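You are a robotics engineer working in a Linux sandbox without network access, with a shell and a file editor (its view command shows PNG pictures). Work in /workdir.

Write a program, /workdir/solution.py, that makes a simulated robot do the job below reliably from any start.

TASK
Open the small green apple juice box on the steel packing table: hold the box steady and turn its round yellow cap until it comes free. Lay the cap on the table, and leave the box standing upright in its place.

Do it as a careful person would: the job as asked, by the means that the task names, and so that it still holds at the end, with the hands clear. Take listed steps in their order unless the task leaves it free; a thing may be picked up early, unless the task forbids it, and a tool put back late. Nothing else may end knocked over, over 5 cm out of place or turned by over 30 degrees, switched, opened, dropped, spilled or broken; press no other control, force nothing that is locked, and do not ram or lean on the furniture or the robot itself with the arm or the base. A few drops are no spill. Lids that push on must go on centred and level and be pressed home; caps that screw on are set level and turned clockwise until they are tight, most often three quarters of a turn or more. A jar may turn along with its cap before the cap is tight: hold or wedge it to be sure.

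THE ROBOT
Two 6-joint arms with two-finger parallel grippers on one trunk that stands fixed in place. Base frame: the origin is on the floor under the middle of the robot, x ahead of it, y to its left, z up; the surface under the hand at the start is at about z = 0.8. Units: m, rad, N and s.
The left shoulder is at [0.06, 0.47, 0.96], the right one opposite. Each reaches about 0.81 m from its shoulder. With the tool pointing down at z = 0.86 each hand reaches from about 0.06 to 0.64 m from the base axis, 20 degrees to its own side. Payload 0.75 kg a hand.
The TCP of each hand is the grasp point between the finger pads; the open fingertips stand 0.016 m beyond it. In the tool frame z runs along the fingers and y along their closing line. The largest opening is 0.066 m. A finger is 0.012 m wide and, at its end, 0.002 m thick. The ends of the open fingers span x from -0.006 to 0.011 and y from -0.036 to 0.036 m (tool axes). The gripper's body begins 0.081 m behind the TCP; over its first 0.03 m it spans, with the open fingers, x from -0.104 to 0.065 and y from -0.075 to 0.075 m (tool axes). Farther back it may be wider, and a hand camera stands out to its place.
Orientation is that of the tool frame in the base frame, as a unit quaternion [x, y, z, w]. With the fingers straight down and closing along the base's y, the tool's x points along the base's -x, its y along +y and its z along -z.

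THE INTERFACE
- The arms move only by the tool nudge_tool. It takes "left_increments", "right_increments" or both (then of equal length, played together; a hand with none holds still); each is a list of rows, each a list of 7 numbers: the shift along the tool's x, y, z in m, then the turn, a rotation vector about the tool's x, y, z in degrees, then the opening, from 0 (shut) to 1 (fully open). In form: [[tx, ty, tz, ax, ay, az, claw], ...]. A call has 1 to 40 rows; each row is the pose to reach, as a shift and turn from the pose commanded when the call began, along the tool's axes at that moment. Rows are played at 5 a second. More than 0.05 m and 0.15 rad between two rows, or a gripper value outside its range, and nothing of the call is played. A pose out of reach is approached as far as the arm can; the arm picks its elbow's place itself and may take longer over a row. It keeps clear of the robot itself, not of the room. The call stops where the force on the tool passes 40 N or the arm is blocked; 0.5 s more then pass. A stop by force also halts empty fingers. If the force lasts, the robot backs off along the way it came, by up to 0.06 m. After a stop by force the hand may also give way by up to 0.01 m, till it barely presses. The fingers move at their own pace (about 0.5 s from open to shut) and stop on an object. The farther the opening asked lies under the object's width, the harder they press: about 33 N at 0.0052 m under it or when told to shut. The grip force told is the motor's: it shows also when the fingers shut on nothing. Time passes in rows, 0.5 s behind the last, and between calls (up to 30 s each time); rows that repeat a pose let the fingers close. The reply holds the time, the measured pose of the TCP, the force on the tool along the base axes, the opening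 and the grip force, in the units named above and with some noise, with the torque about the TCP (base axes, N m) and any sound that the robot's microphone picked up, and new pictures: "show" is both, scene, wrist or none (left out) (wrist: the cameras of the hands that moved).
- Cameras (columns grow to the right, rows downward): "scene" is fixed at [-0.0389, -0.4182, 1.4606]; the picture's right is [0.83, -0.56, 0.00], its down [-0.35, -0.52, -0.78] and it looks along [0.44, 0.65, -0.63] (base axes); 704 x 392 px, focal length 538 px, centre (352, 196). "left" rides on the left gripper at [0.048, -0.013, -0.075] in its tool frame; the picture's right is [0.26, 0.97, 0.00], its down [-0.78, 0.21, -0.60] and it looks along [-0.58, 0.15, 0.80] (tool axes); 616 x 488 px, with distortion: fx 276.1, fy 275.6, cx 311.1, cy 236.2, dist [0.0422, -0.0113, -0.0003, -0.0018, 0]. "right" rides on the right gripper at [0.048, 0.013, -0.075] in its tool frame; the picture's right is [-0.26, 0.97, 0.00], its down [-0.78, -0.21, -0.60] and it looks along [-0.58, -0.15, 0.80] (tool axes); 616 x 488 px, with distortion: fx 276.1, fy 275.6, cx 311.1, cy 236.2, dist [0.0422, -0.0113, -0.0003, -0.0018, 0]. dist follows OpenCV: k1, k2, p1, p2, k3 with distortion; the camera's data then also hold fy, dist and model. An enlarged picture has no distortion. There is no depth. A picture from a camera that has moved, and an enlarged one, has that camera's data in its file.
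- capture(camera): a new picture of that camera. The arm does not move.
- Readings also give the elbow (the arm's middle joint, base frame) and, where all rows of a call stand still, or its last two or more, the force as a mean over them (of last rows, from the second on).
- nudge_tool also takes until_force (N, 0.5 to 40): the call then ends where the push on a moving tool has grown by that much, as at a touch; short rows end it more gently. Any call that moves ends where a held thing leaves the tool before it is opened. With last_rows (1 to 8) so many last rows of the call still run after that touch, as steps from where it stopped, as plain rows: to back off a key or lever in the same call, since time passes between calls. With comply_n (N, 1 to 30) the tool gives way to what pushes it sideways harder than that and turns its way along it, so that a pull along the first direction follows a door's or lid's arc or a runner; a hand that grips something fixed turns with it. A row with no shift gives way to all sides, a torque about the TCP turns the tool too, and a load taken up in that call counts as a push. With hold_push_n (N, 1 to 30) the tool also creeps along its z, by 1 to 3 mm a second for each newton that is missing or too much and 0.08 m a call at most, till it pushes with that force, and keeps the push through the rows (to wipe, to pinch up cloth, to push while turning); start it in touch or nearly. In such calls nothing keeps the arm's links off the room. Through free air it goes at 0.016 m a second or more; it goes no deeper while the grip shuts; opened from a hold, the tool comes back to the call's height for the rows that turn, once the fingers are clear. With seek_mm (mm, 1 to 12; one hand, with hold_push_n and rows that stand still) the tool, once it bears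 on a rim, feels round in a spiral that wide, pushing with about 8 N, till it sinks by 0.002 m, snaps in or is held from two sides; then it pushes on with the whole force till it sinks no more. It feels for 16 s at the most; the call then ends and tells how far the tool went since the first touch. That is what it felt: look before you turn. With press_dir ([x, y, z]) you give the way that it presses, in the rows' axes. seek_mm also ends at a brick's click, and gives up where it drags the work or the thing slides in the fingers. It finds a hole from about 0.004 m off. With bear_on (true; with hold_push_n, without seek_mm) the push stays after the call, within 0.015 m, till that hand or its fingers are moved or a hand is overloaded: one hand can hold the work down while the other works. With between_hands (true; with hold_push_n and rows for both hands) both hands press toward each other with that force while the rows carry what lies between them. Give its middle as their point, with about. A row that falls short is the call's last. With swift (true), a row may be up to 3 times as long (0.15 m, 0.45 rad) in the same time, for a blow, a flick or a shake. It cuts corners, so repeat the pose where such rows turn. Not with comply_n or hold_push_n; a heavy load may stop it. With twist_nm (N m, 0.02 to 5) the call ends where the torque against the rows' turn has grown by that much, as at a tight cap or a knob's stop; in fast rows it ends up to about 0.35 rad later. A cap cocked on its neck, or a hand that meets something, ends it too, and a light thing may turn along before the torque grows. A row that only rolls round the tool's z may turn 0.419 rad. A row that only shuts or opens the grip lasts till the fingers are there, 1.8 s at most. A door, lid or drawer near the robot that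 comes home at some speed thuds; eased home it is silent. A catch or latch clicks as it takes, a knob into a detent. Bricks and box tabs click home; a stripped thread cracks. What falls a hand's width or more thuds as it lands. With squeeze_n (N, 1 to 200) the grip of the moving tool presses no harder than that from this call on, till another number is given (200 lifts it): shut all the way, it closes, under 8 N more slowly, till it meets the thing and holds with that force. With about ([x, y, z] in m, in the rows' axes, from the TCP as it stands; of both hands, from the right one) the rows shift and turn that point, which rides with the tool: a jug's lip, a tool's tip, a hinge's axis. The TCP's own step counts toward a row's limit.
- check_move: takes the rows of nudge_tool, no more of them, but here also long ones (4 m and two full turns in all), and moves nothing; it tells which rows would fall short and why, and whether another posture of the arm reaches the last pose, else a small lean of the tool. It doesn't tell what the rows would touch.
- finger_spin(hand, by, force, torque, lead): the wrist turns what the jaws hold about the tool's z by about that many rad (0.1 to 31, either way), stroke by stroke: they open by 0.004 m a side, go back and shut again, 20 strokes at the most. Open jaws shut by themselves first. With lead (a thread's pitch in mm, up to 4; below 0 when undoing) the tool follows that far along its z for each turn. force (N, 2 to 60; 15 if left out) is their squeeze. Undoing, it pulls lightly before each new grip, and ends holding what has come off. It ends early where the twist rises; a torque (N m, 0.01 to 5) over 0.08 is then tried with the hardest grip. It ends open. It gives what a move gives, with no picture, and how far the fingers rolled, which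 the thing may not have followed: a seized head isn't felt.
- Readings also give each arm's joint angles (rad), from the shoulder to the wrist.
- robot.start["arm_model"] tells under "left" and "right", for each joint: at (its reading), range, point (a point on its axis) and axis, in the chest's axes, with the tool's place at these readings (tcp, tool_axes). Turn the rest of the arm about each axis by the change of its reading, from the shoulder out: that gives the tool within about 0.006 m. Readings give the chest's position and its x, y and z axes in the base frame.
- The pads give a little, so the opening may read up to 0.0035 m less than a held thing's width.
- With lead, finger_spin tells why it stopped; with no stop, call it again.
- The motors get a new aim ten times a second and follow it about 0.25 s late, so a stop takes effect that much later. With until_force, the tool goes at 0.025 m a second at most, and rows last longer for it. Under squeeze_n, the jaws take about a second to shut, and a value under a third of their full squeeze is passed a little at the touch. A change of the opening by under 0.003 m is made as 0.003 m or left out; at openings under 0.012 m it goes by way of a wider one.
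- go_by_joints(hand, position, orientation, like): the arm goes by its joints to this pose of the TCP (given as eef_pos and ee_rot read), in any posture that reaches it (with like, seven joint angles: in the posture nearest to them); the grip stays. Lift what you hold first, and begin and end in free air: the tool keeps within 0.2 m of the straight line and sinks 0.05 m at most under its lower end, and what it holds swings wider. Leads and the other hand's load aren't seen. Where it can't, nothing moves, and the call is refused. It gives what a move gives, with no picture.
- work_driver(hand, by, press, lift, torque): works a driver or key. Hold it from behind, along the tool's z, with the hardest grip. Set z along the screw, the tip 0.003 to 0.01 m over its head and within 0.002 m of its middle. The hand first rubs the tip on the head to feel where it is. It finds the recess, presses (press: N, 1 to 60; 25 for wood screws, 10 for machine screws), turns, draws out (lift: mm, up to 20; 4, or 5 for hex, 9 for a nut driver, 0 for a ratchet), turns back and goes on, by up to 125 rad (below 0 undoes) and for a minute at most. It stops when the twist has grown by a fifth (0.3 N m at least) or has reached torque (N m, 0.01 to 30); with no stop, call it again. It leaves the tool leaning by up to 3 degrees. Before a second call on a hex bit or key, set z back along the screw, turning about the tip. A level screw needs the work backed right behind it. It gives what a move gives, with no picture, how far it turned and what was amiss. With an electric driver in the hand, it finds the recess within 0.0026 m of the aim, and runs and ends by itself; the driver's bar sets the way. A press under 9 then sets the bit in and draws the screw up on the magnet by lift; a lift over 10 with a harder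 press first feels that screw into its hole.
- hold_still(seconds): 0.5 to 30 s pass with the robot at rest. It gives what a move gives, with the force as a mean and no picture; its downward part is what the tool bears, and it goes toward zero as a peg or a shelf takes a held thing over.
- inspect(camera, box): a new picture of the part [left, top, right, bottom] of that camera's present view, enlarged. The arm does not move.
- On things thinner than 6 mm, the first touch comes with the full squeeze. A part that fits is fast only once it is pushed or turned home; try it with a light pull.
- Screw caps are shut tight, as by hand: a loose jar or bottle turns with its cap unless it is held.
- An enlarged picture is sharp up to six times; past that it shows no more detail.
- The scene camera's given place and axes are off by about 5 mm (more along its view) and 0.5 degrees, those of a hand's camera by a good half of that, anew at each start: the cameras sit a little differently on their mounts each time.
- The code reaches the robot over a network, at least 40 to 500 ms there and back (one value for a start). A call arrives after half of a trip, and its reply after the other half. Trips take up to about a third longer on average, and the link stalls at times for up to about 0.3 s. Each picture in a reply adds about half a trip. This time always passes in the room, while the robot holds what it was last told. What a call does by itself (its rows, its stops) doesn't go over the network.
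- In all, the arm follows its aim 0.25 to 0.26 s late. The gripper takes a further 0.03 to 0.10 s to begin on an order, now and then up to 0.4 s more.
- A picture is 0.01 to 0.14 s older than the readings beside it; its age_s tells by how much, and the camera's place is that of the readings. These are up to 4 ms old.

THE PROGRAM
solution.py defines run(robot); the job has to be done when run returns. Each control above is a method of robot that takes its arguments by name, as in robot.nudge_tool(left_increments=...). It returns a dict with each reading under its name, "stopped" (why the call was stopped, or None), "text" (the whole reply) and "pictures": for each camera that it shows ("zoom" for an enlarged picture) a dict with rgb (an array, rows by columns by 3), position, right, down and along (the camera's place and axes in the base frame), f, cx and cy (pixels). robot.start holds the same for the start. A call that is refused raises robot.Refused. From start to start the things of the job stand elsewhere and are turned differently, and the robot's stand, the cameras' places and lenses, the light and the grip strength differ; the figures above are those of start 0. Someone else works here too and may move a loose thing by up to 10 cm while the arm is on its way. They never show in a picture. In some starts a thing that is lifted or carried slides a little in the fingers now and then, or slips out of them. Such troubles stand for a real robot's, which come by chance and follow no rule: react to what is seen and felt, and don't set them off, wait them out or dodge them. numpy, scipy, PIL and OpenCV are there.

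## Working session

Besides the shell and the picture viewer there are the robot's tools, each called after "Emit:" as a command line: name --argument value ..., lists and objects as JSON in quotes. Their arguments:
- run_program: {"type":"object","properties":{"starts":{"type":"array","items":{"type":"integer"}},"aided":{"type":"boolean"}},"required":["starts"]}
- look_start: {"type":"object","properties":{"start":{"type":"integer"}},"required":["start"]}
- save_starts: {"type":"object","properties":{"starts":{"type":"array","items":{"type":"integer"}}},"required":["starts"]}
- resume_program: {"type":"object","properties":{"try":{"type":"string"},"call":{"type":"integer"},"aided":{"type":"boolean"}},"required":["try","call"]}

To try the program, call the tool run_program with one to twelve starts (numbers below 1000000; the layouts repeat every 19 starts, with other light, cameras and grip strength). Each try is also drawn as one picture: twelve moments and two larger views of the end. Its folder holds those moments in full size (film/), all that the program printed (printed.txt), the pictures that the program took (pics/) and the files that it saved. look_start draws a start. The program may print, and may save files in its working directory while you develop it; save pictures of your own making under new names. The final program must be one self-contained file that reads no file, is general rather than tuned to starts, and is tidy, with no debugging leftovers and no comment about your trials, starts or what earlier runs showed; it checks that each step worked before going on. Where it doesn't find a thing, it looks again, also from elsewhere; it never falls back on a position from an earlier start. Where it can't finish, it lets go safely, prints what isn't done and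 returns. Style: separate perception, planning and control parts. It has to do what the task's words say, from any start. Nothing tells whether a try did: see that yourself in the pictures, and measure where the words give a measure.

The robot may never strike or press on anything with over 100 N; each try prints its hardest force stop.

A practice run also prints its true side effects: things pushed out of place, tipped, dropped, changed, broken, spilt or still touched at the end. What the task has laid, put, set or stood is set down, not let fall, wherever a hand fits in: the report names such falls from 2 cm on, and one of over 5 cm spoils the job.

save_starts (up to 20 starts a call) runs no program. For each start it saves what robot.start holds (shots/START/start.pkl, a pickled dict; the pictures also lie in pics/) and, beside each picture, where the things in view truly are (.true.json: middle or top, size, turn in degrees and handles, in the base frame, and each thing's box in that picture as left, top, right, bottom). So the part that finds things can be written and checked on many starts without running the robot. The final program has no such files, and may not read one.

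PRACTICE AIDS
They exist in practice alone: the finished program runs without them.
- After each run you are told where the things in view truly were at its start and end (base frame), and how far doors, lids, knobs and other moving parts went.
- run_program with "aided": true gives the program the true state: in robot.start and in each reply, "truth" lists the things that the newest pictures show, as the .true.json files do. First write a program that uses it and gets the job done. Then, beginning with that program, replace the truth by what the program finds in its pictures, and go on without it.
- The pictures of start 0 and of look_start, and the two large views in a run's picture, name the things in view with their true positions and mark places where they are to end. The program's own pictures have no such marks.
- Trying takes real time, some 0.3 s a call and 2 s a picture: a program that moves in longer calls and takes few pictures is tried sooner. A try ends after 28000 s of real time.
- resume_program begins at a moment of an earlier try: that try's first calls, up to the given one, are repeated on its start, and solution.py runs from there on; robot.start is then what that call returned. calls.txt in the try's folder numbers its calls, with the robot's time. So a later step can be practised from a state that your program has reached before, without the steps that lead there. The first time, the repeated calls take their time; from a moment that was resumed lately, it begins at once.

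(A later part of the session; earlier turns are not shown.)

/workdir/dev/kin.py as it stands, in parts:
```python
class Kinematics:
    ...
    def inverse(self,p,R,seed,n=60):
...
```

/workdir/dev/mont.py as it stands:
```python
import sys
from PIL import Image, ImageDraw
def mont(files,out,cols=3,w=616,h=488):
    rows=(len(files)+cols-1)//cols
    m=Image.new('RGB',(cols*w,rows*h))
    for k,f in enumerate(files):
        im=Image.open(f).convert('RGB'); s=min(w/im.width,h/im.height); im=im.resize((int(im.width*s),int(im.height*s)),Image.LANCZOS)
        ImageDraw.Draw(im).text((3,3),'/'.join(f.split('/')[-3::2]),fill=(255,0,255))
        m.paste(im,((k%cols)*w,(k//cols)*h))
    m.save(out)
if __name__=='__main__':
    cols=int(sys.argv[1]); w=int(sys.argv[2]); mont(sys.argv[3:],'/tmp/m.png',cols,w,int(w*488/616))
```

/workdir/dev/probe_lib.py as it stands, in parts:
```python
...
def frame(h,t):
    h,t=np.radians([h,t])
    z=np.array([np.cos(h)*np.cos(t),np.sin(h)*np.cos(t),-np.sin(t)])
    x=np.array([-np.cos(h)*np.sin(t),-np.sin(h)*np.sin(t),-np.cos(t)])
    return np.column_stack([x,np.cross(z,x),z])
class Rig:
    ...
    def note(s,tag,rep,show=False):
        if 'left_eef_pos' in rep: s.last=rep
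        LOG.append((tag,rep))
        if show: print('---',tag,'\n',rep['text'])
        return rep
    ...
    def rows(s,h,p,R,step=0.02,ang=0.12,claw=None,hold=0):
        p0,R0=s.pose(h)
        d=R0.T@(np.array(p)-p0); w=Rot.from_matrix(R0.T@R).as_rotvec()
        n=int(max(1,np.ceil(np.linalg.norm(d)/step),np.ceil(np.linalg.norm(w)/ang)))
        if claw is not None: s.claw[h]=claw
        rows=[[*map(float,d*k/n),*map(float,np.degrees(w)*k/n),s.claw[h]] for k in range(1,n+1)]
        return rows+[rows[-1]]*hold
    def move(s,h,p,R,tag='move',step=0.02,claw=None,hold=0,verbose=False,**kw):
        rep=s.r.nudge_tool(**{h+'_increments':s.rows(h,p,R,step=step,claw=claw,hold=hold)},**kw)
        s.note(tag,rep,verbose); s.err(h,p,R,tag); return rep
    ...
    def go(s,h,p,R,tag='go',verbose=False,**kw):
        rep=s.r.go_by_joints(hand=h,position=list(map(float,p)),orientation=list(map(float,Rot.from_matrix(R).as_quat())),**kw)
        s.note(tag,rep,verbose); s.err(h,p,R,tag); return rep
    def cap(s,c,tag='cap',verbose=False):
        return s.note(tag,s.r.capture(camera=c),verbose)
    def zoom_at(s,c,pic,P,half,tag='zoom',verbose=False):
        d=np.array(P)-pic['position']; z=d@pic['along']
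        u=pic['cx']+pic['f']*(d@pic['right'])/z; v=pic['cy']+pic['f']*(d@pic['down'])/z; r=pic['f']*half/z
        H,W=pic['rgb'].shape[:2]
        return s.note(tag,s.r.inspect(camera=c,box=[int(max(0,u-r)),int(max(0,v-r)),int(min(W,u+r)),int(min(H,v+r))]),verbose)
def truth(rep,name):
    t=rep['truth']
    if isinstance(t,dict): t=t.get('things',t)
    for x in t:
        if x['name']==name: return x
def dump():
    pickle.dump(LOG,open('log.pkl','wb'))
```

```bash
cd /workdir && cat > dev/p2.py <<'EOF'
def run(robot):
    try: main(robot)
    finally: dump()
def main(robot):
    g=Rig(robot); st=robot.start; g.note('start',st)
    K={h:Kinematics(st['arm_model'][h],np.array(st['chest position']),st['chest axes']) for h in('left','right')}
    b=truth(st,'juice box'); c=np.array(b['centre']); yaw=b['yaw']
    sc=st['pictures']['scene']
    g.zoom_at('scene',sc,c,0.07,tag='scene')
    o=min(K,key=lambda h:np.linalg.norm(c[:2]-K[h].points[1][:2])); h='left' if o=='right' else 'right'
    d=c[:2]-K[o].points[1][:2]; rado=np.degrees(np.arctan2(d[1],d[0]))
    d=c[:2]-K[h].points[1][:2]; rad=np.degrees(np.arctan2(d[1],d[0]))
    hd=min([(yaw+90*k+180)%360-180 for k in range(4)],key=lambda x:abs(x-rad))
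    Rh=frame(hd,20); P=np.array([c[0],c[1],0.855])
    q=K[h].inverse(P-0.10*Rh[:,2]+[0,0,0.02],Rh,[K[h].at[0],0.5,0,2,0,-0.7,0])
    g.go(h,P-0.10*Rh[:,2]+[0,0,0.02],Rh,like=list(map(float,q)))
    rep=g.cap(h,'side100'); b=truth(rep,'juice box') or b; print(b); c=np.array(b['centre'])
    P=np.array([c[0],c[1],0.855])
    g.move(h,P-0.075*Rh[:,2],Rh,show='wrist',tag='side75')
    top=np.array([c[0],c[1],0.921])
    rep=g.move(o,top+[0,0,0.06],frame(rado,85),show='wrist',tag='top60')
    b=truth(rep,'juice box') or b; print(b); c=np.array(b['centre']); top=np.array([c[0],c[1],0.921]); P=np.array([c[0],c[1],0.855])
    rep=g.move(o,top+[0,0,0.04],frame(rado,90),show='wrist',tag='top40')
    g.zoom_at(o,rep['pictures'][o],top-[0,0,0.02],0.055,tag='top40z')
    rep=g.move(o,top+[0,0,0.04],frame(rado+60,90),show='wrist',tag='top40b')
    rep=g.move(o,top+[0,0,0.04],frame(rado-60,90),show='wrist',tag='top40c')
    g.move(h,P-0.05*Rh[:,2],Rh,show='wrist',tag='side50')
    for dz in (0.0,-0.02,-0.04,-0.06,-0.1):
        rep=robot.check_move(**{o+'_increments':g.rows(o,P-0.05*Rh[:,2]+[0,0,0.066+dz],frame(rado,90))})
        print(dz,rep['text'][:200])
EOF
cat dev/probe_lib.py dev/kin.py dev/p2.py > solution.py
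```

```text
(no output)
```

Emit:
run_program --starts '[1,2,6,7,10,13]' --aided true

```text
start 1: the program ran to its end; ended at 17 s after 15 calls; force stops 0; side effects: none; picture: runs/003_start1/film.png
truly, at the start (base frame, m): juice box middle [0.339, -0.035, 0.859], turned -162.0 degrees; lid middle [0.339, -0.035, 0.916], turned -162.0 degrees; rubber stamp middle [0.56, 0.07, 0.839], turned -90.0 degrees; tare key middle [0.567, 0.17, 0.841], slid to -0.0 (shut 0.0, open 0.002); marker pen middle [0.522, 0.25, 0.809], turned -90.0 degrees; void slip middle [0.56, -0.17, 0.8], its own corners [[0.518, -0.11, 0.8], [0.527, -0.235, 0.8], [0.602, -0.23, 0.8], [0.593, -0.105, 0.8]], 100% lying open; packing slip middle [0.57, -0.03, 0.8], turned -90.0 degrees; label roll middle [0.63, -0.15, 0.838], turned -90.0 degrees
truly, at the end (base frame, m): juice box middle [0.339, -0.035, 0.859], turned -162.0 degrees; lid middle [0.339, -0.035, 0.916], turned -162.0 degrees; rubber stamp middle [0.56, 0.07, 0.839], turned -90.0 degrees; packing slip middle [0.57, -0.03, 0.8], turned -90.0 degrees; tare key middle [0.567, 0.17, 0.841], slid to -0.0 (shut 0.0, open 0.002); void slip middle [0.56, -0.17, 0.8], its own corners [[0.518, -0.11, 0.8], [0.527, -0.235, 0.8], [0.602, -0.23, 0.8], [0.593, -0.105, 0.8]], 100% lying open; label roll middle [0.63, -0.15, 0.838], turned -90.0 degrees; print key middle [0.727, -0.045, 0.89], slid to -0.0 (shut 0.0, open 0.002); parcel scale middle [0.688, 0.25, 0.826], turned -90.0 degrees; label printer middle [0.777, -0.01, 0.844], turned -90.0 degrees; nut bag middle [0.65, -0.33, 0.815]
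truly, parts that move: tare key slides from 0 (shut) to 2 (open) mm: -0 at the start, -0 to -0 on the way, -0 at the end; print key slides from 0 (shut) to 2 (open) mm: -0 at the start, -0 to -0 on the way, -0 at the end
go left t 3.7 err mm [ -1.3619   1.2299 -18.002 ] deg [ 2.0266  1.3045 -0.0127] F [7.1, -10.4, -9.0] w 0.066 stop None q [0.892, 0.326, 0.0, 2.276, -0.55, -0.693, 0.305]
{'name': 'juice box', 'centre': [0.339, -0.035, 0.859], 'size': [0.048, 0.038, 0.118], 'yaw': -162.0, 'tilt': 0, 'foot_top_z': [0.8, 0.918]}
side75 left t 4.8 err mm [ 0.0786  3.4724 11.7485] deg [-0.9301 -0.4337  0.1772] F [-4.7, 9.4, 5.8] w 0.066 stop None q [0.911, 0.389, 0.0, 2.213, -0.489, -0.74, 0.255]
top60 right t 7.3 err mm [-2.2 -2.2  1.1] deg [-0.3107 -0.1375  0.1303] F [-11.4, -17.3, -4.3] w 0.066 stop None q [1.004, 0.506, 0.0, 1.105, -0.003, 1.447, 0.002]
{'name': 'juice box', 'centre': [0.339, -0.035, 0.859], 'size': [0.048, 0.038, 0.118], 'yaw': -162.0, 'tilt': 0, 'foot_top_z': [0.8, 0.918]}
top40 right t 8.4 err mm [1.7 1.7 0.4] deg [ 0.567  -0.0819 -0.068 ] F [-12.8, -21.6, -6.5] w 0.066 stop None q [0.998, 0.597, 0.0, 1.019, 0.003, 1.518, -0.003]
top40b right t 11.0 err mm [1.5 0.8 1.1] deg [-0.     -0.     -0.2278] F [3.2, 6.0, 4.8] w 0.066 stop None q [1.0, 0.6, 0.0, 1.011, 0.0, 1.531, -1.045]
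top40c right t 15.2 err mm [-0.3  0.4 -2.1] deg [-0.3382  0.2372  0.6396] F [2.7, 4.4, 3.0] w 0.066 stop None q [1.002, 0.6, 0.0, 1.019, 0.002, 1.527, 1.037]
side50 left t 16.2 err mm [-0.981  0.715  1.999] deg [-0.0688 -0.3981 -0.2569] F [-5.4, 9.9, 5.9] w 0.066 stop None q [0.937, 0.483, 0.0, 2.112, -0.469, -0.716, 0.246]
0.0 every row is in reach
-0.02 every row is in reach
-0.04 every row is in reach
-0.06 every row is in reach
-0.1 every row is in reach

start 2: the program ran to its end; ended at 17 s after 15 calls; force stops 0; side effects: none; picture: runs/003_start2/film.png
truly, at the start (base frame, m): juice box middle [0.453, 0.08, 0.859], turned -12.0 degrees; lid middle [0.453, 0.08, 0.916], turned -12.0 degrees; tare key middle [0.517, 0.22, 0.841], slid to -0.0 (shut 0.0, open 0.002); marker pen middle [0.472, 0.3, 0.809], turned -90.0 degrees; rubber stamp middle [0.51, 0.12, 0.839], turned -90.0 degrees; void slip middle [0.51, -0.12, 0.8], its own corners [[0.468, -0.06, 0.8], [0.477, -0.185, 0.8], [0.552, -0.18, 0.8], [0.543, -0.055, 0.8]], 100% lying open; packing slip middle [0.52, 0.02, 0.8], turned -90.0 degrees; label roll middle [0.58, -0.1, 0.838], turned -90.0 degrees; parcel scale middle [0.638, 0.3, 0.826], turned -90.0 degrees; long parcel carton right flap middle [0.397, 0.661, 1.049], turned to 0.0 degrees (shut 90.0, open -10.0); print key middle [0.677, 0.005, 0.89], slid to -0.0 (shut 0.0, open 0.002)
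truly, at the end (base frame, m): juice box middle [0.453, 0.08, 0.859], turned -12.0 degrees; lid middle [0.453, 0.08, 0.916], turned -12.0 degrees; packing slip middle [0.52, 0.02, 0.8], turned -90.0 degrees; rubber stamp middle [0.51, 0.12, 0.839], turned -90.0 degrees; void slip middle [0.51, -0.12, 0.8], its own corners [[0.468, -0.06, 0.8], [0.477, -0.185, 0.8], [0.552, -0.18, 0.8], [0.543, -0.055, 0.8]], 100% lying open; tare key middle [0.517, 0.22, 0.841], slid to -0.0 (shut 0.0, open 0.002); label roll middle [0.58, -0.1, 0.838], turned -90.0 degrees; print key middle [0.677, 0.005, 0.89], slid to -0.0 (shut 0.0, open 0.002); marker pen middle [0.472, 0.3, 0.809], turned -90.0 degrees; label printer middle [0.727, 0.04, 0.844], turned -90.0 degrees; ink pad middle [0.715, -0.135, 0.808], turned -90.0 degrees; parcel scale middle [0.638, 0.3, 0.826], turned -90.0 degrees; printer lid middle [0.763, 0.04, 0.903], turned to -0.0 degrees (shut 0.0, open 100.0); label roll middle [0.762, 0.04, 0.847], turned -90.0 degrees; nut bag middle [0.6, -0.28, 0.815]; lid middle [0.86, 0.27, 0.916], turned -82.0 degrees
truly, parts that move: tare key slides from 0 (shut) to 2 (open) mm: -0 at the start, -0 to -0 on the way, -0 at the end; long parcel carton right flap turns from 90 (shut) to -10 (open) degrees: 0 at the start, 0 to 0 on the way, 0 at the end; print key slides from 0 (shut) to 2 (open) mm: -0 at the start, -0 to -0 on the way, -0 at the end; printer lid turns from 0 (shut) to 100 (open) degrees: -0 at the start, -0 to -0 on the way, -0 at the end
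go right t 3.7 err mm [-0.3627  0.6158 -4.802 ] deg [-0.7813  0.2775 -0.4545] F [3.1, 5.1, 3.5] w 0.066 stop None q [0.693, 0.576, 0.0, 1.744, -1.176, -0.674, 0.812]
{'name': 'juice box', 'centre': [0.453, 0.08, 0.859], 'size': [0.048, 0.038, 0.118], 'yaw': -12.0, 'tilt': 0, 'foot_top_z': [0.8, 0.918]}
side75 right t 4.9 err mm [-2.447  -4.9631 -5.0515] deg [-0.4988  0.6149  0.2994] F [-10.5, -10.4, 5.6] w 0.066 stop None q [0.714, 0.675, 0.0, 1.674, -1.127, -0.682, 0.766]
top60 left t 7.5 err mm [-0.1  2.1  1.6] deg [ 0.1278 -0.1287  0.4545] F [-21.6, 21.9, -9.3] w 0.066 stop None q [0.78, 0.686, 0.0, 0.794, -0.003, 1.574, 0.005]
{'name': 'juice box', 'centre': [0.453, 0.08, 0.859], 'size': [0.048, 0.038, 0.118], 'yaw': -12.0, 'tilt': 0, 'foot_top_z': [0.8, 0.918]}
top40 left t 8.6 err mm [ 1.2 -0.3  0.2] deg [-0.0873 -0.2119  0.1283] F [-23.5, 24.2, -9.1] w 0.066 stop None q [0.78, 0.796, 0.0, 0.663, -0.002, 1.681, 0.0]
top40b left t 11.1 err mm [ 0.6 -2.1 -2.4] deg [ 0.2121  0.1439 -0.9549] F [0.0, 1.2, 0.1] w 0.066 stop None q [0.784, 0.812, 0.0, 0.642, 0.0, 1.693, 1.031]
top40c left t 15.3 err mm [ -1.6  -1.4 -11.7] deg [0.7192 1.1327 0.736 ] F [11.4, -11.6, 0.4] w 0.066 stop None q [0.784, 0.813, 0.0, 0.668, 0.003, 1.682, -1.033]
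side50 right t 16.4 err mm [-1.1313 -1.8421  1.799 ] deg [0.1592 0.2053 0.3581] F [-11.9, -12.8, 5.0] w 0.066 stop None q [0.747, 0.737, 0.0, 1.566, -1.131, -0.649, 0.801]
0.0 every row is in reach
-0.02 every row is in reach
-0.04 every row is in reach
-0.06 every row is in reach
-0.1 every row is in reach

start 6: the program ran to its end; ended at 21 s after 15 calls; force stops 0; side effects: none; picture: runs/003_start6/film.png
truly, at the start (base frame, m): juice box middle [0.24, 0.132, 0.859], turned 85.0 degrees; lid middle [0.24, 0.132, 0.916], turned 85.0 degrees; void slip middle [0.51, -0.07, 0.8], its own corners [[0.468, -0.01, 0.8], [0.477, -0.135, 0.8], [0.552, -0.13, 0.8], [0.543, -0.005, 0.8]], 100% lying open; marker pen middle [0.472, 0.35, 0.809], turned -90.0 degrees; packing slip middle [0.52, 0.07, 0.8], turned -90.0 degrees; long parcel carton right flap middle [0.397, 0.711, 1.049], turned to 0.0 degrees (shut 90.0, open -10.0); tare key middle [0.517, 0.27, 0.841], slid to -0.0 (shut 0.0, open 0.002); label roll middle [0.58, -0.05, 0.838], turned -90.0 degrees; print key middle [0.677, 0.055, 0.89], slid to -0.0 (shut 0.0, open 0.002); parcel scale middle [0.638, 0.35, 0.826], turned -90.0 degrees; nut bag middle [0.6, -0.23, 0.815]
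truly, at the end (base frame, m): juice box middle [0.24, 0.132, 0.859], turned 85.0 degrees; lid middle [0.24, 0.132, 0.916], turned 85.0 degrees; rubber stamp middle [0.51, 0.17, 0.839], turned -90.0 degrees; packing slip middle [0.52, 0.07, 0.8], turned -90.0 degrees; void slip middle [0.51, -0.07, 0.8], its own corners [[0.468, -0.01, 0.8], [0.477, -0.135, 0.8], [0.552, -0.13, 0.8], [0.543, -0.005, 0.8]], 100% lying open; tare key middle [0.517, 0.27, 0.841], slid to -0.0 (shut 0.0, open 0.002); marker pen middle [0.472, 0.35, 0.809], turned -90.0 degrees
truly, parts that move: long parcel carton right flap turns from 90 (shut) to -10 (open) degrees: 0 at the start, 0 to 0 on the way, 0 at the end; tare key slides from 0 (shut) to 2 (open) mm: -0 at the start, -0 to -0 on the way, -0 at the end; print key slides from 0 (shut) to 2 (open) mm: -0 at the start, -0 to -0 on the way, -0 at the end; long parcel carton front flap turns from 90 (shut) to -10 (open) degrees: -10 at the start, -10 to -10 on the way, -10 at the end
go right t 3.9 err mm [  0.69    -2.0883 -21.002 ] deg [-2.4196  0.9705 -0.3349] F [5.8, 13.4, -8.2] w 0.066 stop None q [1.119, 0.436, 0.0, 2.072, -0.613, -0.609, 0.391]
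{'name': 'juice box', 'centre': [0.24, 0.132, 0.859], 'size': [0.048, 0.038, 0.118], 'yaw': 85.0, 'tilt': 0, 'foot_top_z': [0.8, 0.918]}
side75 right t 5.5 err mm [-0.9575 -1.6912 11.6485] deg [ 1.1491 -0.2555  0.2049] F [-4.7, -10.8, 6.1] w 0.066 stop None q [1.14, 0.494, 0.0, 1.998, -0.559, -0.651, 0.342]
top60 left t 9.4 err mm [-0.9  4.1 -0.1] deg [ 0.704  -0.2216  0.5824] F [-5.7, 11.1, -2.6] w 0.066 stop None q [1.084, 0.047, 0.0, 1.784, -0.01, 1.234, 0.014]
{'name': 'juice box', 'centre': [0.24, 0.132, 0.859], 'size': [0.048, 0.038, 0.118], 'yaw': 85.0, 'tilt': 0, 'foot_top_z': [0.8, 0.918]}
top40 left t 10.7 err mm [-0.8 -2.   0.3] deg [-0.5505 -0.4716 -0.7187] F [-7.0, 12.9, -4.9] w 0.066 stop None q [1.087, 0.122, 0.0, 1.751, -0.003, 1.257, -0.007]
top40b left t 13.7 err mm [ 1.  -1.7 -0.9] deg [ 0.3436 -0.0059 -0.5649] F [-4.0, 5.4, -0.2] w 0.066 stop None q [1.082, 0.136, 0.0, 1.737, -0.003, 1.274, 1.038]
top40c left t 18.2 err mm [ 1.8 -1.7 -1.7] deg [0.0893 0.3118 0.9335] F [3.6, -5.5, 0.8] w 0.066 stop None q [1.077, 0.136, 0.0, 1.738, 0.003, 1.271, -1.037]
side50 right t 19.4 err mm [-0.305  -2.2942  1.299 ] deg [-0.2495 -0.3273  0.1125] F [-4.4, -13.1, 4.4] w 0.066 stop None q [1.161, 0.579, 0.0, 1.895, -0.553, -0.606, 0.347]
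0.0 every row is in reach
-0.02 every row is in reach
-0.04 every row is in reach
-0.06 every row is in reach
-0.1 every row is in reach

start 7: the program ran to its end; ended at 18 s after 15 calls; force stops 0; side effects: none; picture: runs/003_start7/film.png
truly, at the start (base frame, m): juice box middle [0.382, -0.19, 0.859], turned -42.0 degrees; lid middle [0.382, -0.19, 0.916], turned -42.0 degrees; rubber stamp middle [0.51, 0.07, 0.839], turned -90.0 degrees; packing slip middle [0.52, -0.03, 0.8], turned -90.0 degrees; tare key middle [0.517, 0.17, 0.841], slid to -0.0 (shut 0.0, open 0.002); void slip middle [0.51, -0.17, 0.8], its own corners [[0.468, -0.11, 0.8], [0.477, -0.235, 0.8], [0.552, -0.23, 0.8], [0.543, -0.105, 0.8]], 100% lying open; nut bag middle [0.6, -0.33, 0.815]; label roll middle [0.58, -0.15, 0.838], turned -90.0 degrees; marker pen middle [0.472, 0.25, 0.809], turned -90.0 degrees; tape gun roll middle [0.575, -0.64, 0.888], turned to -0.0 degrees (shut 0.0, open 360.0); print key middle [0.677, -0.045, 0.89], slid to -0.0 (shut 0.0, open 0.002)
truly, at the end (base frame, m): juice box middle [0.382, -0.19, 0.859], turned -42.0 degrees; lid middle [0.382, -0.19, 0.916], turned -42.0 degrees; void slip middle [0.51, -0.17, 0.8], its own corners [[0.468, -0.11, 0.8], [0.477, -0.235, 0.8], [0.552, -0.23, 0.8], [0.543, -0.105, 0.8]], 100% lying open; packing slip middle [0.52, -0.03, 0.8], turned -90.0 degrees; label roll middle [0.58, -0.15, 0.838], turned -90.0 degrees; rubber stamp middle [0.51, 0.07, 0.839], turned -90.0 degrees; nut bag middle [0.6, -0.33, 0.815]; print key middle [0.677, -0.045, 0.89], slid to -0.0 (shut 0.0, open 0.002); ink pad middle [0.715, -0.185, 0.808], turned -90.0 degrees; label printer middle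 [0.727, -0.01, 0.844], turned -90.0 degrees; printer lid middle [0.763, -0.01, 0.903], turned to -0.0 degrees (shut 0.0, open 100.0); marker pen middle [0.472, 0.25, 0.809], turned -90.0 degrees; label roll middle [0.762, -0.01, 0.847], turned -90.0 degrees
truly, parts that move: tare key slides from 0 (shut) to 2 (open) mm: -0 at the start, -0 to -0 on the way, -0 at the end; tape gun roll turns from 0 (shut) to 360 (open) degrees: -0 at the start, -0 to -0 on the way, -0 at the end; print key slides from 0 (shut) to 2 (open) mm: -0 at the start, -0 to -0 on the way, -0 at the end; tape gun roller turns from 0 (shut) to 360 (open) degrees: 0 at the start, 0 to 0 on the way, 0 at the end; printer lid turns from 0 (shut) to 100 (open) degrees: -0 at the start, -0 to -0 on the way, -0 at the end
go left t 3.8 err mm [ -0.1672   3.0223 -31.602 ] deg [2.4949 1.2196 0.008 ] F [5.4, -15.3, -9.9] w 0.0661 stop None q [1.333, 0.752, 0.0, 1.48, 1.271, -0.583, -0.976]
{'name': 'juice box', 'centre': [0.382, -0.19, 0.859], 'size': [0.048, 0.038, 0.118], 'yaw': -42.0, 'tilt': 0, 'foot_top_z': [0.8, 0.918]}
side75 left t 5.1 err mm [-2.2254  0.2417 22.9485] deg [-1.2707 -0.6022  0.1089] F [-5.0, 14.5, 4.2] w 0.0661 stop None q [1.314, 0.773, 0.0, 1.384, 1.251, -0.578, -0.979]
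top60 right t 7.8 err mm [-2.1 -3.9  0.7] deg [-0.5585  0.1518 -0.5573] F [-12.1, -10.3, -3.6] w 0.0661 stop None q [0.716, 0.185, 0.0, 1.597, -0.005, 1.281, 0.009]
{'name': 'juice box', 'centre': [0.382, -0.19, 0.859], 'size': [0.048, 0.038, 0.118], 'yaw': -42.0, 'tilt': 0, 'foot_top_z': [0.8, 0.918]}
top40 right t 8.9 err mm [1.6 1.4 0.3] deg [ 0.4157 -0.4565  0.3289] F [-12.8, -11.8, -6.2] w 0.0661 stop None q [0.716, 0.264, 0.0, 1.552, 0.0, 1.314, -0.007]
top40b right t 11.6 err mm [1.4 1.5 0.5] deg [ 0.0885 -0.0729 -0.2382] F [-3.2, -3.4, -0.1] w 0.0661 stop None q [0.716, 0.269, 0.0, 1.545, 0.0, 1.326, -1.044]
top40c right t 15.9 err mm [0.3 1.3 0.1] deg [-0.113   0.0189  0.9034] F [-2.1, -2.3, 0.6] w 0.0661 stop None q [0.717, 0.271, 0.0, 1.545, 0.0, 1.33, 1.031]
side50 left t 17.1 err mm [-2.3836  0.6611  0.899 ] deg [-0.1118 -0.3334  0.0834] F [-5.7, 16.2, 4.5] w 0.0661 stop None q [1.29, 0.89, 0.0, 1.253, 1.283, -0.546, -1.031]
0.0 every row is in reach
-0.02 every row is in reach
-0.04 every row is in reach
-0.06 every row is in reach
-0.1 every row is in reach

start 10: the program ran to its end; ended at 16 s after 15 calls; force stops 0; side effects: none; picture: runs/003_start10/film.png
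truly, at the start (base frame, m): juice box middle [0.424, 0.099, 0.859], turned -36.0 degrees; lid middle [0.424, 0.099, 0.916], turned -36.0 degrees; void slip middle [0.56, -0.12, 0.8], its own corners [[0.518, -0.06, 0.8], [0.527, -0.185, 0.8], [0.602, -0.18, 0.8], [0.593, -0.055, 0.8]], 100% lying open; packing slip middle [0.57, 0.02, 0.8], turned -90.0 degrees; rubber stamp middle [0.56, 0.12, 0.839], turned -90.0 degrees; label roll middle [0.63, -0.1, 0.838], turned -90.0 degrees; tare key middle [0.567, 0.22, 0.841], slid to -0.0 (shut 0.0, open 0.002); marker pen middle [0.522, 0.3, 0.809], turned -90.0 degrees; print key middle [0.727, 0.005, 0.89], slid to -0.0 (shut 0.0, open 0.002); nut bag middle [0.65, -0.28, 0.815]
truly, at the end (base frame, m): juice box middle [0.424, 0.099, 0.859], turned -36.0 degrees; lid middle [0.424, 0.099, 0.916], turned -36.0 degrees; rubber stamp middle [0.56, 0.12, 0.839], turned -90.0 degrees; packing slip middle [0.57, 0.02, 0.8], turned -90.0 degrees; tare key middle [0.567, 0.22, 0.841], slid to -0.0 (shut 0.0, open 0.002); void slip middle [0.56, -0.12, 0.8], its own corners [[0.518, -0.06, 0.8], [0.527, -0.185, 0.8], [0.602, -0.18, 0.8], [0.593, -0.055, 0.8]], 100% lying open; marker pen middle [0.522, 0.3, 0.809], turned -90.0 degrees; label roll middle [0.63, -0.1, 0.838], turned -90.0 degrees; print key middle [0.727, 0.005, 0.89], slid to -0.0 (shut 0.0, open 0.002); parcel scale middle [0.688, 0.3, 0.826], turned -90.0 degrees; label printer middle [0.777, 0.04, 0.844], turned -90.0 degrees; printer lid middle [0.813, 0.04, 0.903], turned to -0.0 degrees (shut 0.0, open 100.0); label roll middle [0.812, 0.04, 0.847], turned -90.0 degrees; ink pad middle [0.765, -0.135, 0.808], turned -90.0 degrees; nut bag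 middle [0.65, -0.28, 0.815]
truly, parts that move: tare key slides from 0 (shut) to 2 (open) mm: -0 at the start, -0 to -0 on the way, -0 at the end; print key slides from 0 (shut) to 2 (open) mm: -0 at the start, -0 to -0 on the way, -0 at the end; printer lid turns from 0 (shut) to 100 (open) degrees: -0 at the start, -0 to -0 on the way, -0 at the end
go right t 3.4 err mm [ -0.2663  -2.4773 -26.102 ] deg [-2.5307  1.5811 -0.0932] F [9.2, 13.4, -8.8] w 0.066 stop None q [1.042, 0.525, 0.0, 1.911, 0.209, -0.471, -0.152]
{'name': 'juice box', 'centre': [0.424, 0.099, 0.859], 'size': [0.048, 0.038, 0.118], 'yaw': -36.0, 'tilt': 0, 'foot_top_z': [0.8, 0.918]}
side75 right t 4.5 err mm [-3.8747 -1.583  17.1485] deg [ 1.0352 -0.8897  0.436 ] F [-8.1, -12.1, 4.8] w 0.066 stop None q [1.042, 0.56, 0.0, 1.838, 0.183, -0.508, -0.134]
top60 left t 7.1 err mm [-2.8  1.1  2.5] deg [0.2938 0.1514 0.0939] F [-14.6, 13.7, -4.3] w 0.066 stop None q [0.798, 0.522, 0.0, 1.075, -0.002, 1.464, 0.003]
{'name': 'juice box', 'centre': [0.424, 0.099, 0.859], 'size': [0.048, 0.038, 0.118], 'yaw': -36.0, 'tilt': 0, 'foot_top_z': [0.8, 0.918]}
top40 left t 8.1 err mm [ 1.  -0.3  0.3] deg [-0.795  -0.4123 -0.1218] F [-16.1, 16.1, -5.2] w 0.066 stop None q [0.792, 0.599, 0.0, 1.016, 0.003, 1.513, -0.005]
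top40b left t 10.6 err mm [ 2.9 -0.6 -0.4] deg [ 0.3555 -0.0705 -0.1822] F [-7.1, 7.2, 0.3] w 0.066 stop None q [0.794, 0.621, 0.0, 0.977, -0.003, 1.546, 1.042]
top40c left t 15.1 err mm [ 0.3 -0.2 -6.3] deg [0.4089 0.5983 0.4534] F [3.9, -3.8, 0.4] w 0.066 stop None q [0.794, 0.621, 0.0, 0.998, 0.002, 1.536, -1.042]
side50 right t 16.1 err mm [-1.0831 -0.8886  0.899 ] deg [ 0.2667  0.2256 -0.194 ] F [-8.9, -14.3, 5.1] w 0.066 stop None q [1.035, 0.67, 0.0, 1.71, 0.197, -0.468, -0.14]
0.0 every row is in reach
-0.02 every row is in reach
-0.04 every row is in reach
-0.06 every row is in reach
-0.1 every row is in reach

start 13: the program ran to its end; ended at 20 s after 15 calls; force stops 0; side effects: none; picture: runs/003_start13/film.png
truly, at the start (base frame, m): juice box middle [0.338, -0.115, 0.859], turned -137.0 degrees; lid middle [0.338, -0.115, 0.916], turned -137.0 degrees; rubber stamp middle [0.51, 0.07, 0.839], turned -90.0 degrees; tare key middle [0.517, 0.17, 0.841], slid to -0.0 (shut 0.0, open 0.002); packing slip middle [0.52, -0.03, 0.8], turned -90.0 degrees; marker pen middle [0.472, 0.25, 0.809], turned -90.0 degrees; void slip middle [0.51, -0.17, 0.8], its own corners [[0.468, -0.11, 0.8], [0.477, -0.235, 0.8], [0.552, -0.23, 0.8], [0.543, -0.105, 0.8]], 100% lying open; label roll middle [0.58, -0.15, 0.838], turned -90.0 degrees; print key middle [0.677, -0.045, 0.89], slid to -0.0 (shut 0.0, open 0.002); parcel scale middle [0.638, 0.25, 0.826], turned -90.0 degrees; label printer middle [0.727, -0.01, 0.844], turned -90.0 degrees; printer lid middle [0.763, -0.01, 0.903], turned to -0.0 degrees (shut 0.0, open 100.0)
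truly, at the end (base frame, m): juice box middle [0.338, -0.115, 0.859], turned -137.0 degrees; lid middle [0.338, -0.115, 0.916], turned -137.0 degrees; packing slip middle [0.52, -0.03, 0.8], turned -90.0 degrees; void slip middle [0.51, -0.17, 0.8], its own corners [[0.468, -0.11, 0.8], [0.477, -0.235, 0.8], [0.552, -0.23, 0.8], [0.543, -0.105, 0.8]], 100% lying open; rubber stamp middle [0.51, 0.07, 0.839], turned -90.0 degrees; label roll middle [0.58, -0.15, 0.838], turned -90.0 degrees; print key middle [0.677, -0.045, 0.89], slid to -0.0 (shut 0.0, open 0.002); nut bag middle [0.6, -0.33, 0.815]; marker pen middle [0.472, 0.25, 0.809], turned -90.0 degrees; ink pad middle [0.715, -0.185, 0.808], turned -90.0 degrees; label printer middle [0.727, -0.01, 0.844], turned -90.0 degrees; printer lid middle [0.763, -0.01, 0.903], turned to -0.0 degrees (shut 0.0, open 100.0)
truly, parts that move: tare key slides from 0 (shut) to 2 (open) mm: -0 at the start, -0 to -0 on the way, -0 at the end; print key slides from 0 (shut) to 2 (open) mm: -0 at the start, -0 to -0 on the way, -0 at the end; printer lid turns from 0 (shut) to 100 (open) degrees: -0 at the start, -0 to -0 on the way, -0 at the end
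go left t 3.8 err mm [ -0.5131   2.4752 -24.002 ] deg [ 2.4738  0.9879 -0.164 ] F [4.7, -13.6, -8.9] w 0.0659 stop None q [1.346, 0.508, 0.0, 1.943, 0.897, -0.637, -0.588]
{'name': 'juice box', 'centre': [0.338, -0.115, 0.859], 'size': [0.048, 0.038, 0.118], 'yaw': -137.0, 'tilt': 0, 'foot_top_z': [0.8, 0.918]}
side75 left t 5.4 err mm [-1.7348  1.5564 17.1485] deg [-1.2903 -0.2523 -0.1271] F [-4.0, 10.8, 5.8] w 0.0659 stop None q [1.321, 0.543, 0.0, 1.871, 0.84, -0.651, -0.539]
top60 right t 8.4 err mm [-1.9 -3.   0.3] deg [-0.3701  0.2392 -0.3396] F [-10.1, -14.7, -4.8] w 0.0659 stop None q [0.906, 0.267, 0.0, 1.484, -0.002, 1.314, 0.005]
{'name': 'juice box', 'centre': [0.338, -0.115, 0.859], 'size': [0.048, 0.038, 0.118], 'yaw': -137.0, 'tilt': 0, 'foot_top_z': [0.8, 0.918]}
top40 right t 9.6 err mm [1.  1.9 1. ] deg [ 0.4569 -0.4148  0.2778] F [-10.9, -15.7, -4.7] w 0.0659 stop None q [0.908, 0.344, 0.0, 1.431, 0.0, 1.358, -0.005]
top40b right t 12.8 err mm [ 0.6  1.2 -0.2] deg [-0.0949  0.0641 -0.168 ] F [-8.5, -8.7, -3.2] w 0.0659 stop None q [0.908, 0.349, 0.0, 1.426, -0.002, 1.368, -1.042]
top40c right t 17.3 err mm [ 0.7  0.9 -0.5] deg [-0.2205  0.1304  0.7316] F [1.0, 1.5, 2.5] w 0.0659 stop None q [0.906, 0.351, 0.0, 1.426, 0.0, 1.368, 1.033]
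side50 left t 18.6 err mm [-0.0566  0.3376  1.499 ] deg [-0.1058 -0.0711  0.0556] F [-4.5, 13.6, 4.9] w 0.0659 stop None q [1.293, 0.644, 0.0, 1.761, 0.831, -0.62, -0.557]
0.0 every row is in reach
-0.02 every row is in reach
-0.04 every row is in reach
-0.06 every row is in reach
-0.1 every row is in reach
```

```bash
cd /workdir/runs; ls 003_start1/pics/*.png; python3 /workdir/dev/mont.py 4 480 $(for s in 1 2 6 7 10 13; do ls 003_start$s/pics/{001_zoom,004_*,007_zoom,011_*}.png 2>/dev/null; done)
```

```text
003_start1/pics/000_left.png
003_start1/pics/000_right.png
003_start1/pics/000_scene.png
003_start1/pics/001_zoom.png
003_start1/pics/003_left.png
003_start1/pics/004_left.png
003_start1/pics/005_right.png
003_start1/pics/007_right.png
003_start1/pics/008_zoom.png
003_start1/pics/009_right.png
003_start1/pics/010_right.png
003_start1/pics/012_left.png
```

View /tmp/m.png

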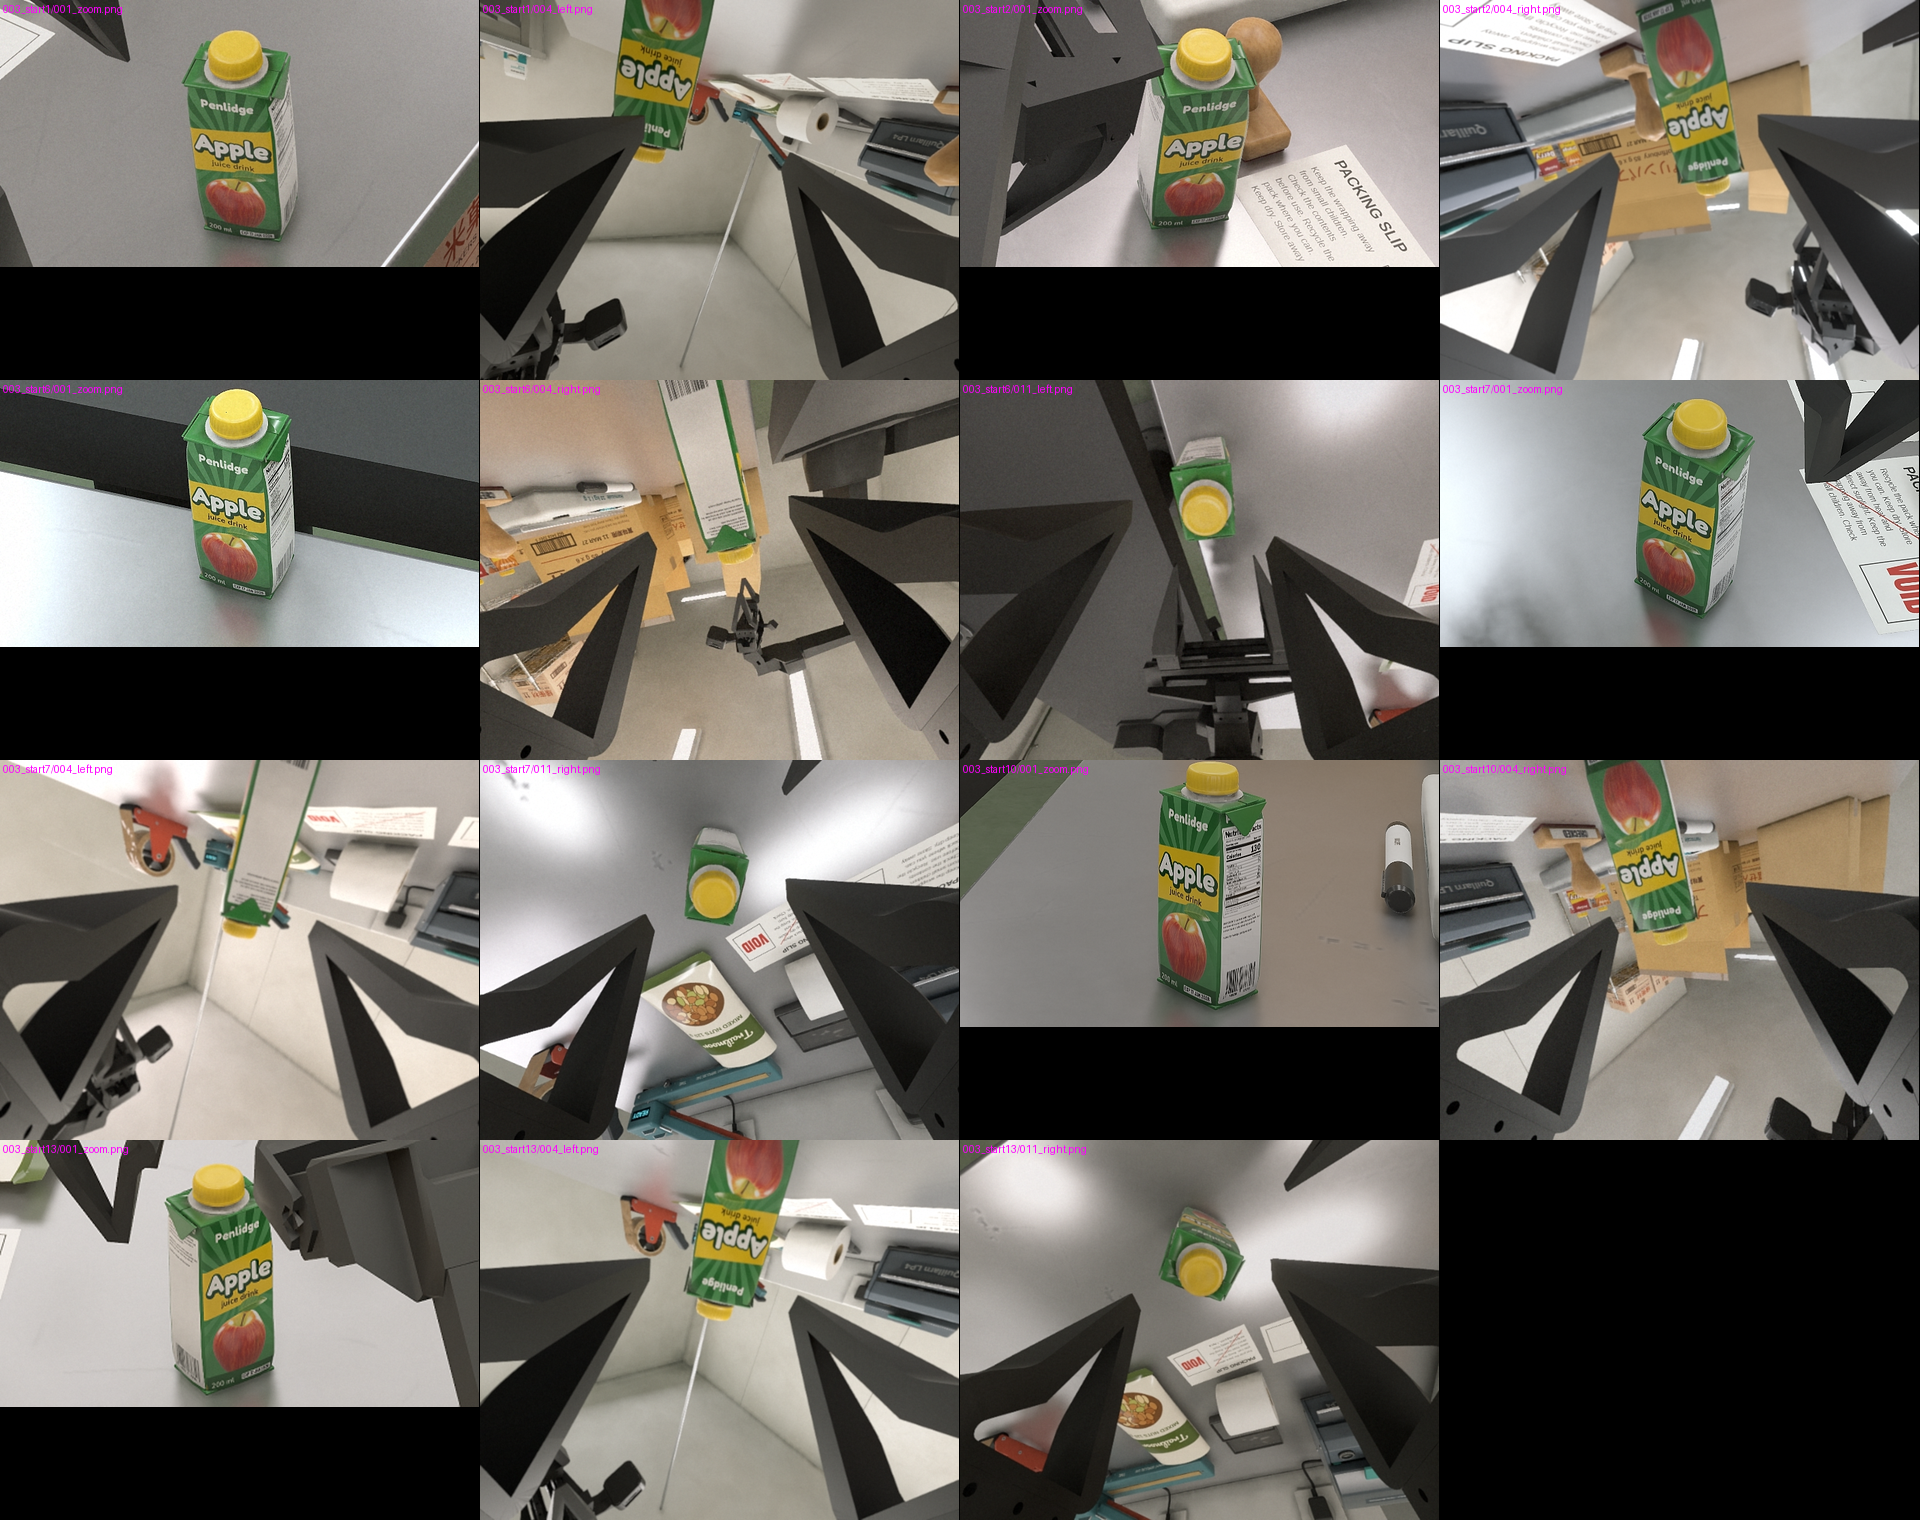

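```bash
cd /workdir/runs; python3 -c "
from PIL import Image
m=Image.new('RGB',(1900,1200))
def put(f,box,s,xy):
    im=Image.open(f).crop(box); m.paste(im.resize((int(im.width*s),int(im.height*s)),Image.BICUBIC),xy)
put('003_start10/pics/001_zoom.png',(270,0,470,392),3,(0,0))
put('003_start1/pics/001_zoom.png',(255,20,455,392),3,(600,0))
put('002_start0/pics/011_zoom.png',(120,0,460,320),2,(1200,0))
put('003_start7/pics/008_zoom.png',(100,0,520,420),1.33,(1200,640))
m.save('/tmp/m.png')
"
```

```text
(no output)
```

View /tmp/m.png

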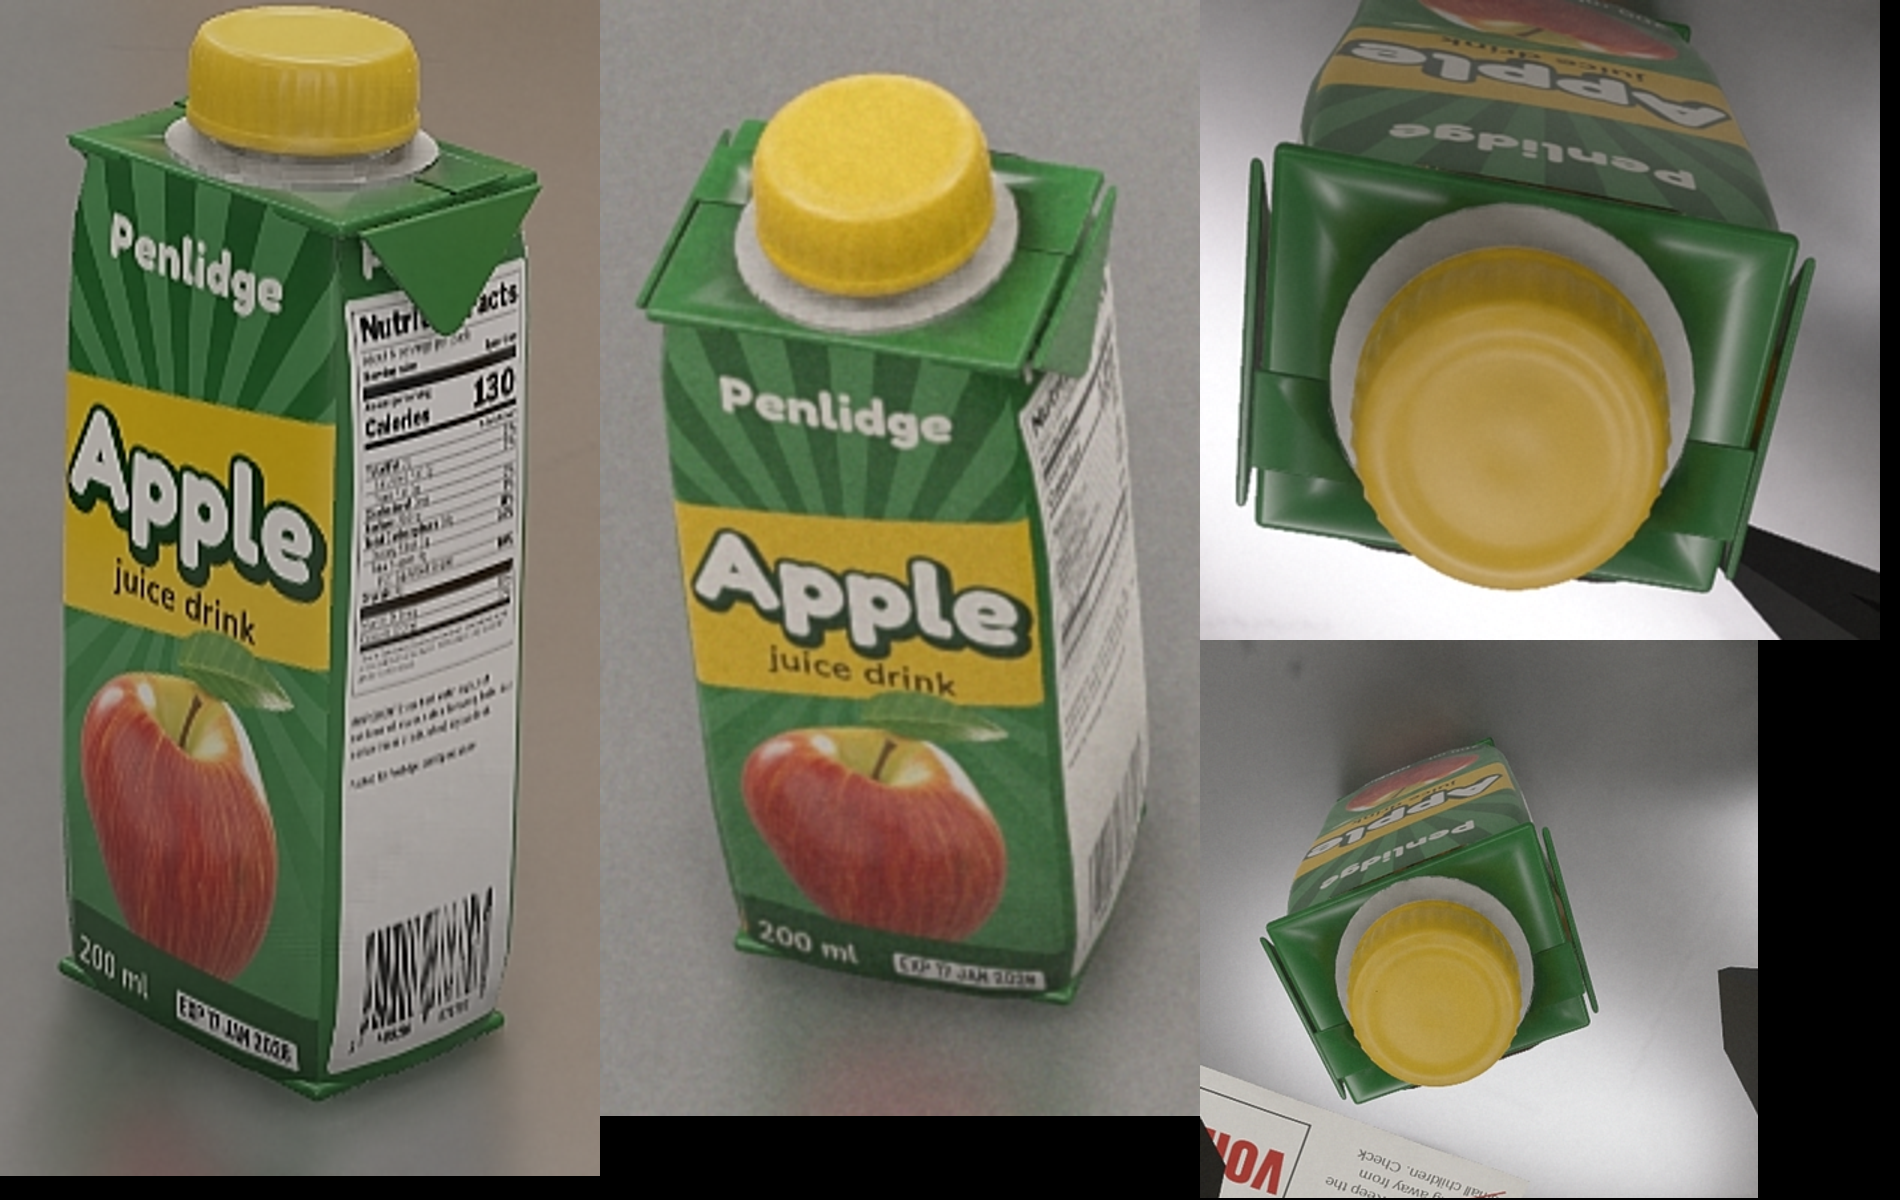

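```bash
cd /workdir && cat > dev/data.py <<'EOF'
import pickle,glob,numpy as np
def load(pattern):
    out=[]
    for f in sorted(glob.glob(pattern+'/log.pkl')):
        for k,(tag,rep) in enumerate(pickle.load(open(f,'rb'))):
            if 'pictures' not in rep or tag=='start': continue
            b=[t for t in rep.get('truth',[]) if t['name']=='juice box']
            for c,p in rep['pictures'].items():
                out.append(dict(run=f.split('/')[-2],k=k,tag=tag,cam=c,pic=p,truth=b[0] if b else None,rep=rep))
    return out
EOF
cat > dev/t_col.py <<'EOF'
import sys; sys.path.insert(0,'dev')
from data import *
import cv2
D=[d for d in load('runs/003_*') if d['tag'] in('scene','side50','top40')]
def maps(rgb):
    im=cv2.GaussianBlur(rgb.astype(np.float32),(0,0),0.7)+6
    r,g,b=[im[...,i] for i in range(3)]
    green=np.clip(((g-np.maximum(r,b))/g-0.08)/0.2,0,1)
    hue=(g-b)/np.maximum(r-b,1); sat=(r-b)/r
    yellow=np.clip((sat-0.25)/0.25,0,1)*np.clip((hue-0.58)/0.12,0,1)*np.clip((1.25-hue)/0.2,0,1)
    red=np.clip((sat-0.2)/0.2,0,1)*np.clip((0.4-hue)/0.2,0,1)
    return np.dstack([red+yellow,green+yellow,yellow*0])
T=[]
for d in D:
    m=(maps(d['pic']['rgb']).clip(0,1)*255).astype(np.uint8)
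    T.append(cv2.resize(np.hstack([d['pic']['rgb'],m]),(640,254)))
cv2.imwrite('/tmp/m.png',np.vstack([np.hstack(T[i:i+3]) for i in range(0,18,3)])[...,::-1])
EOF
python3 dev/t_col.py
```

```text
(no output)
```

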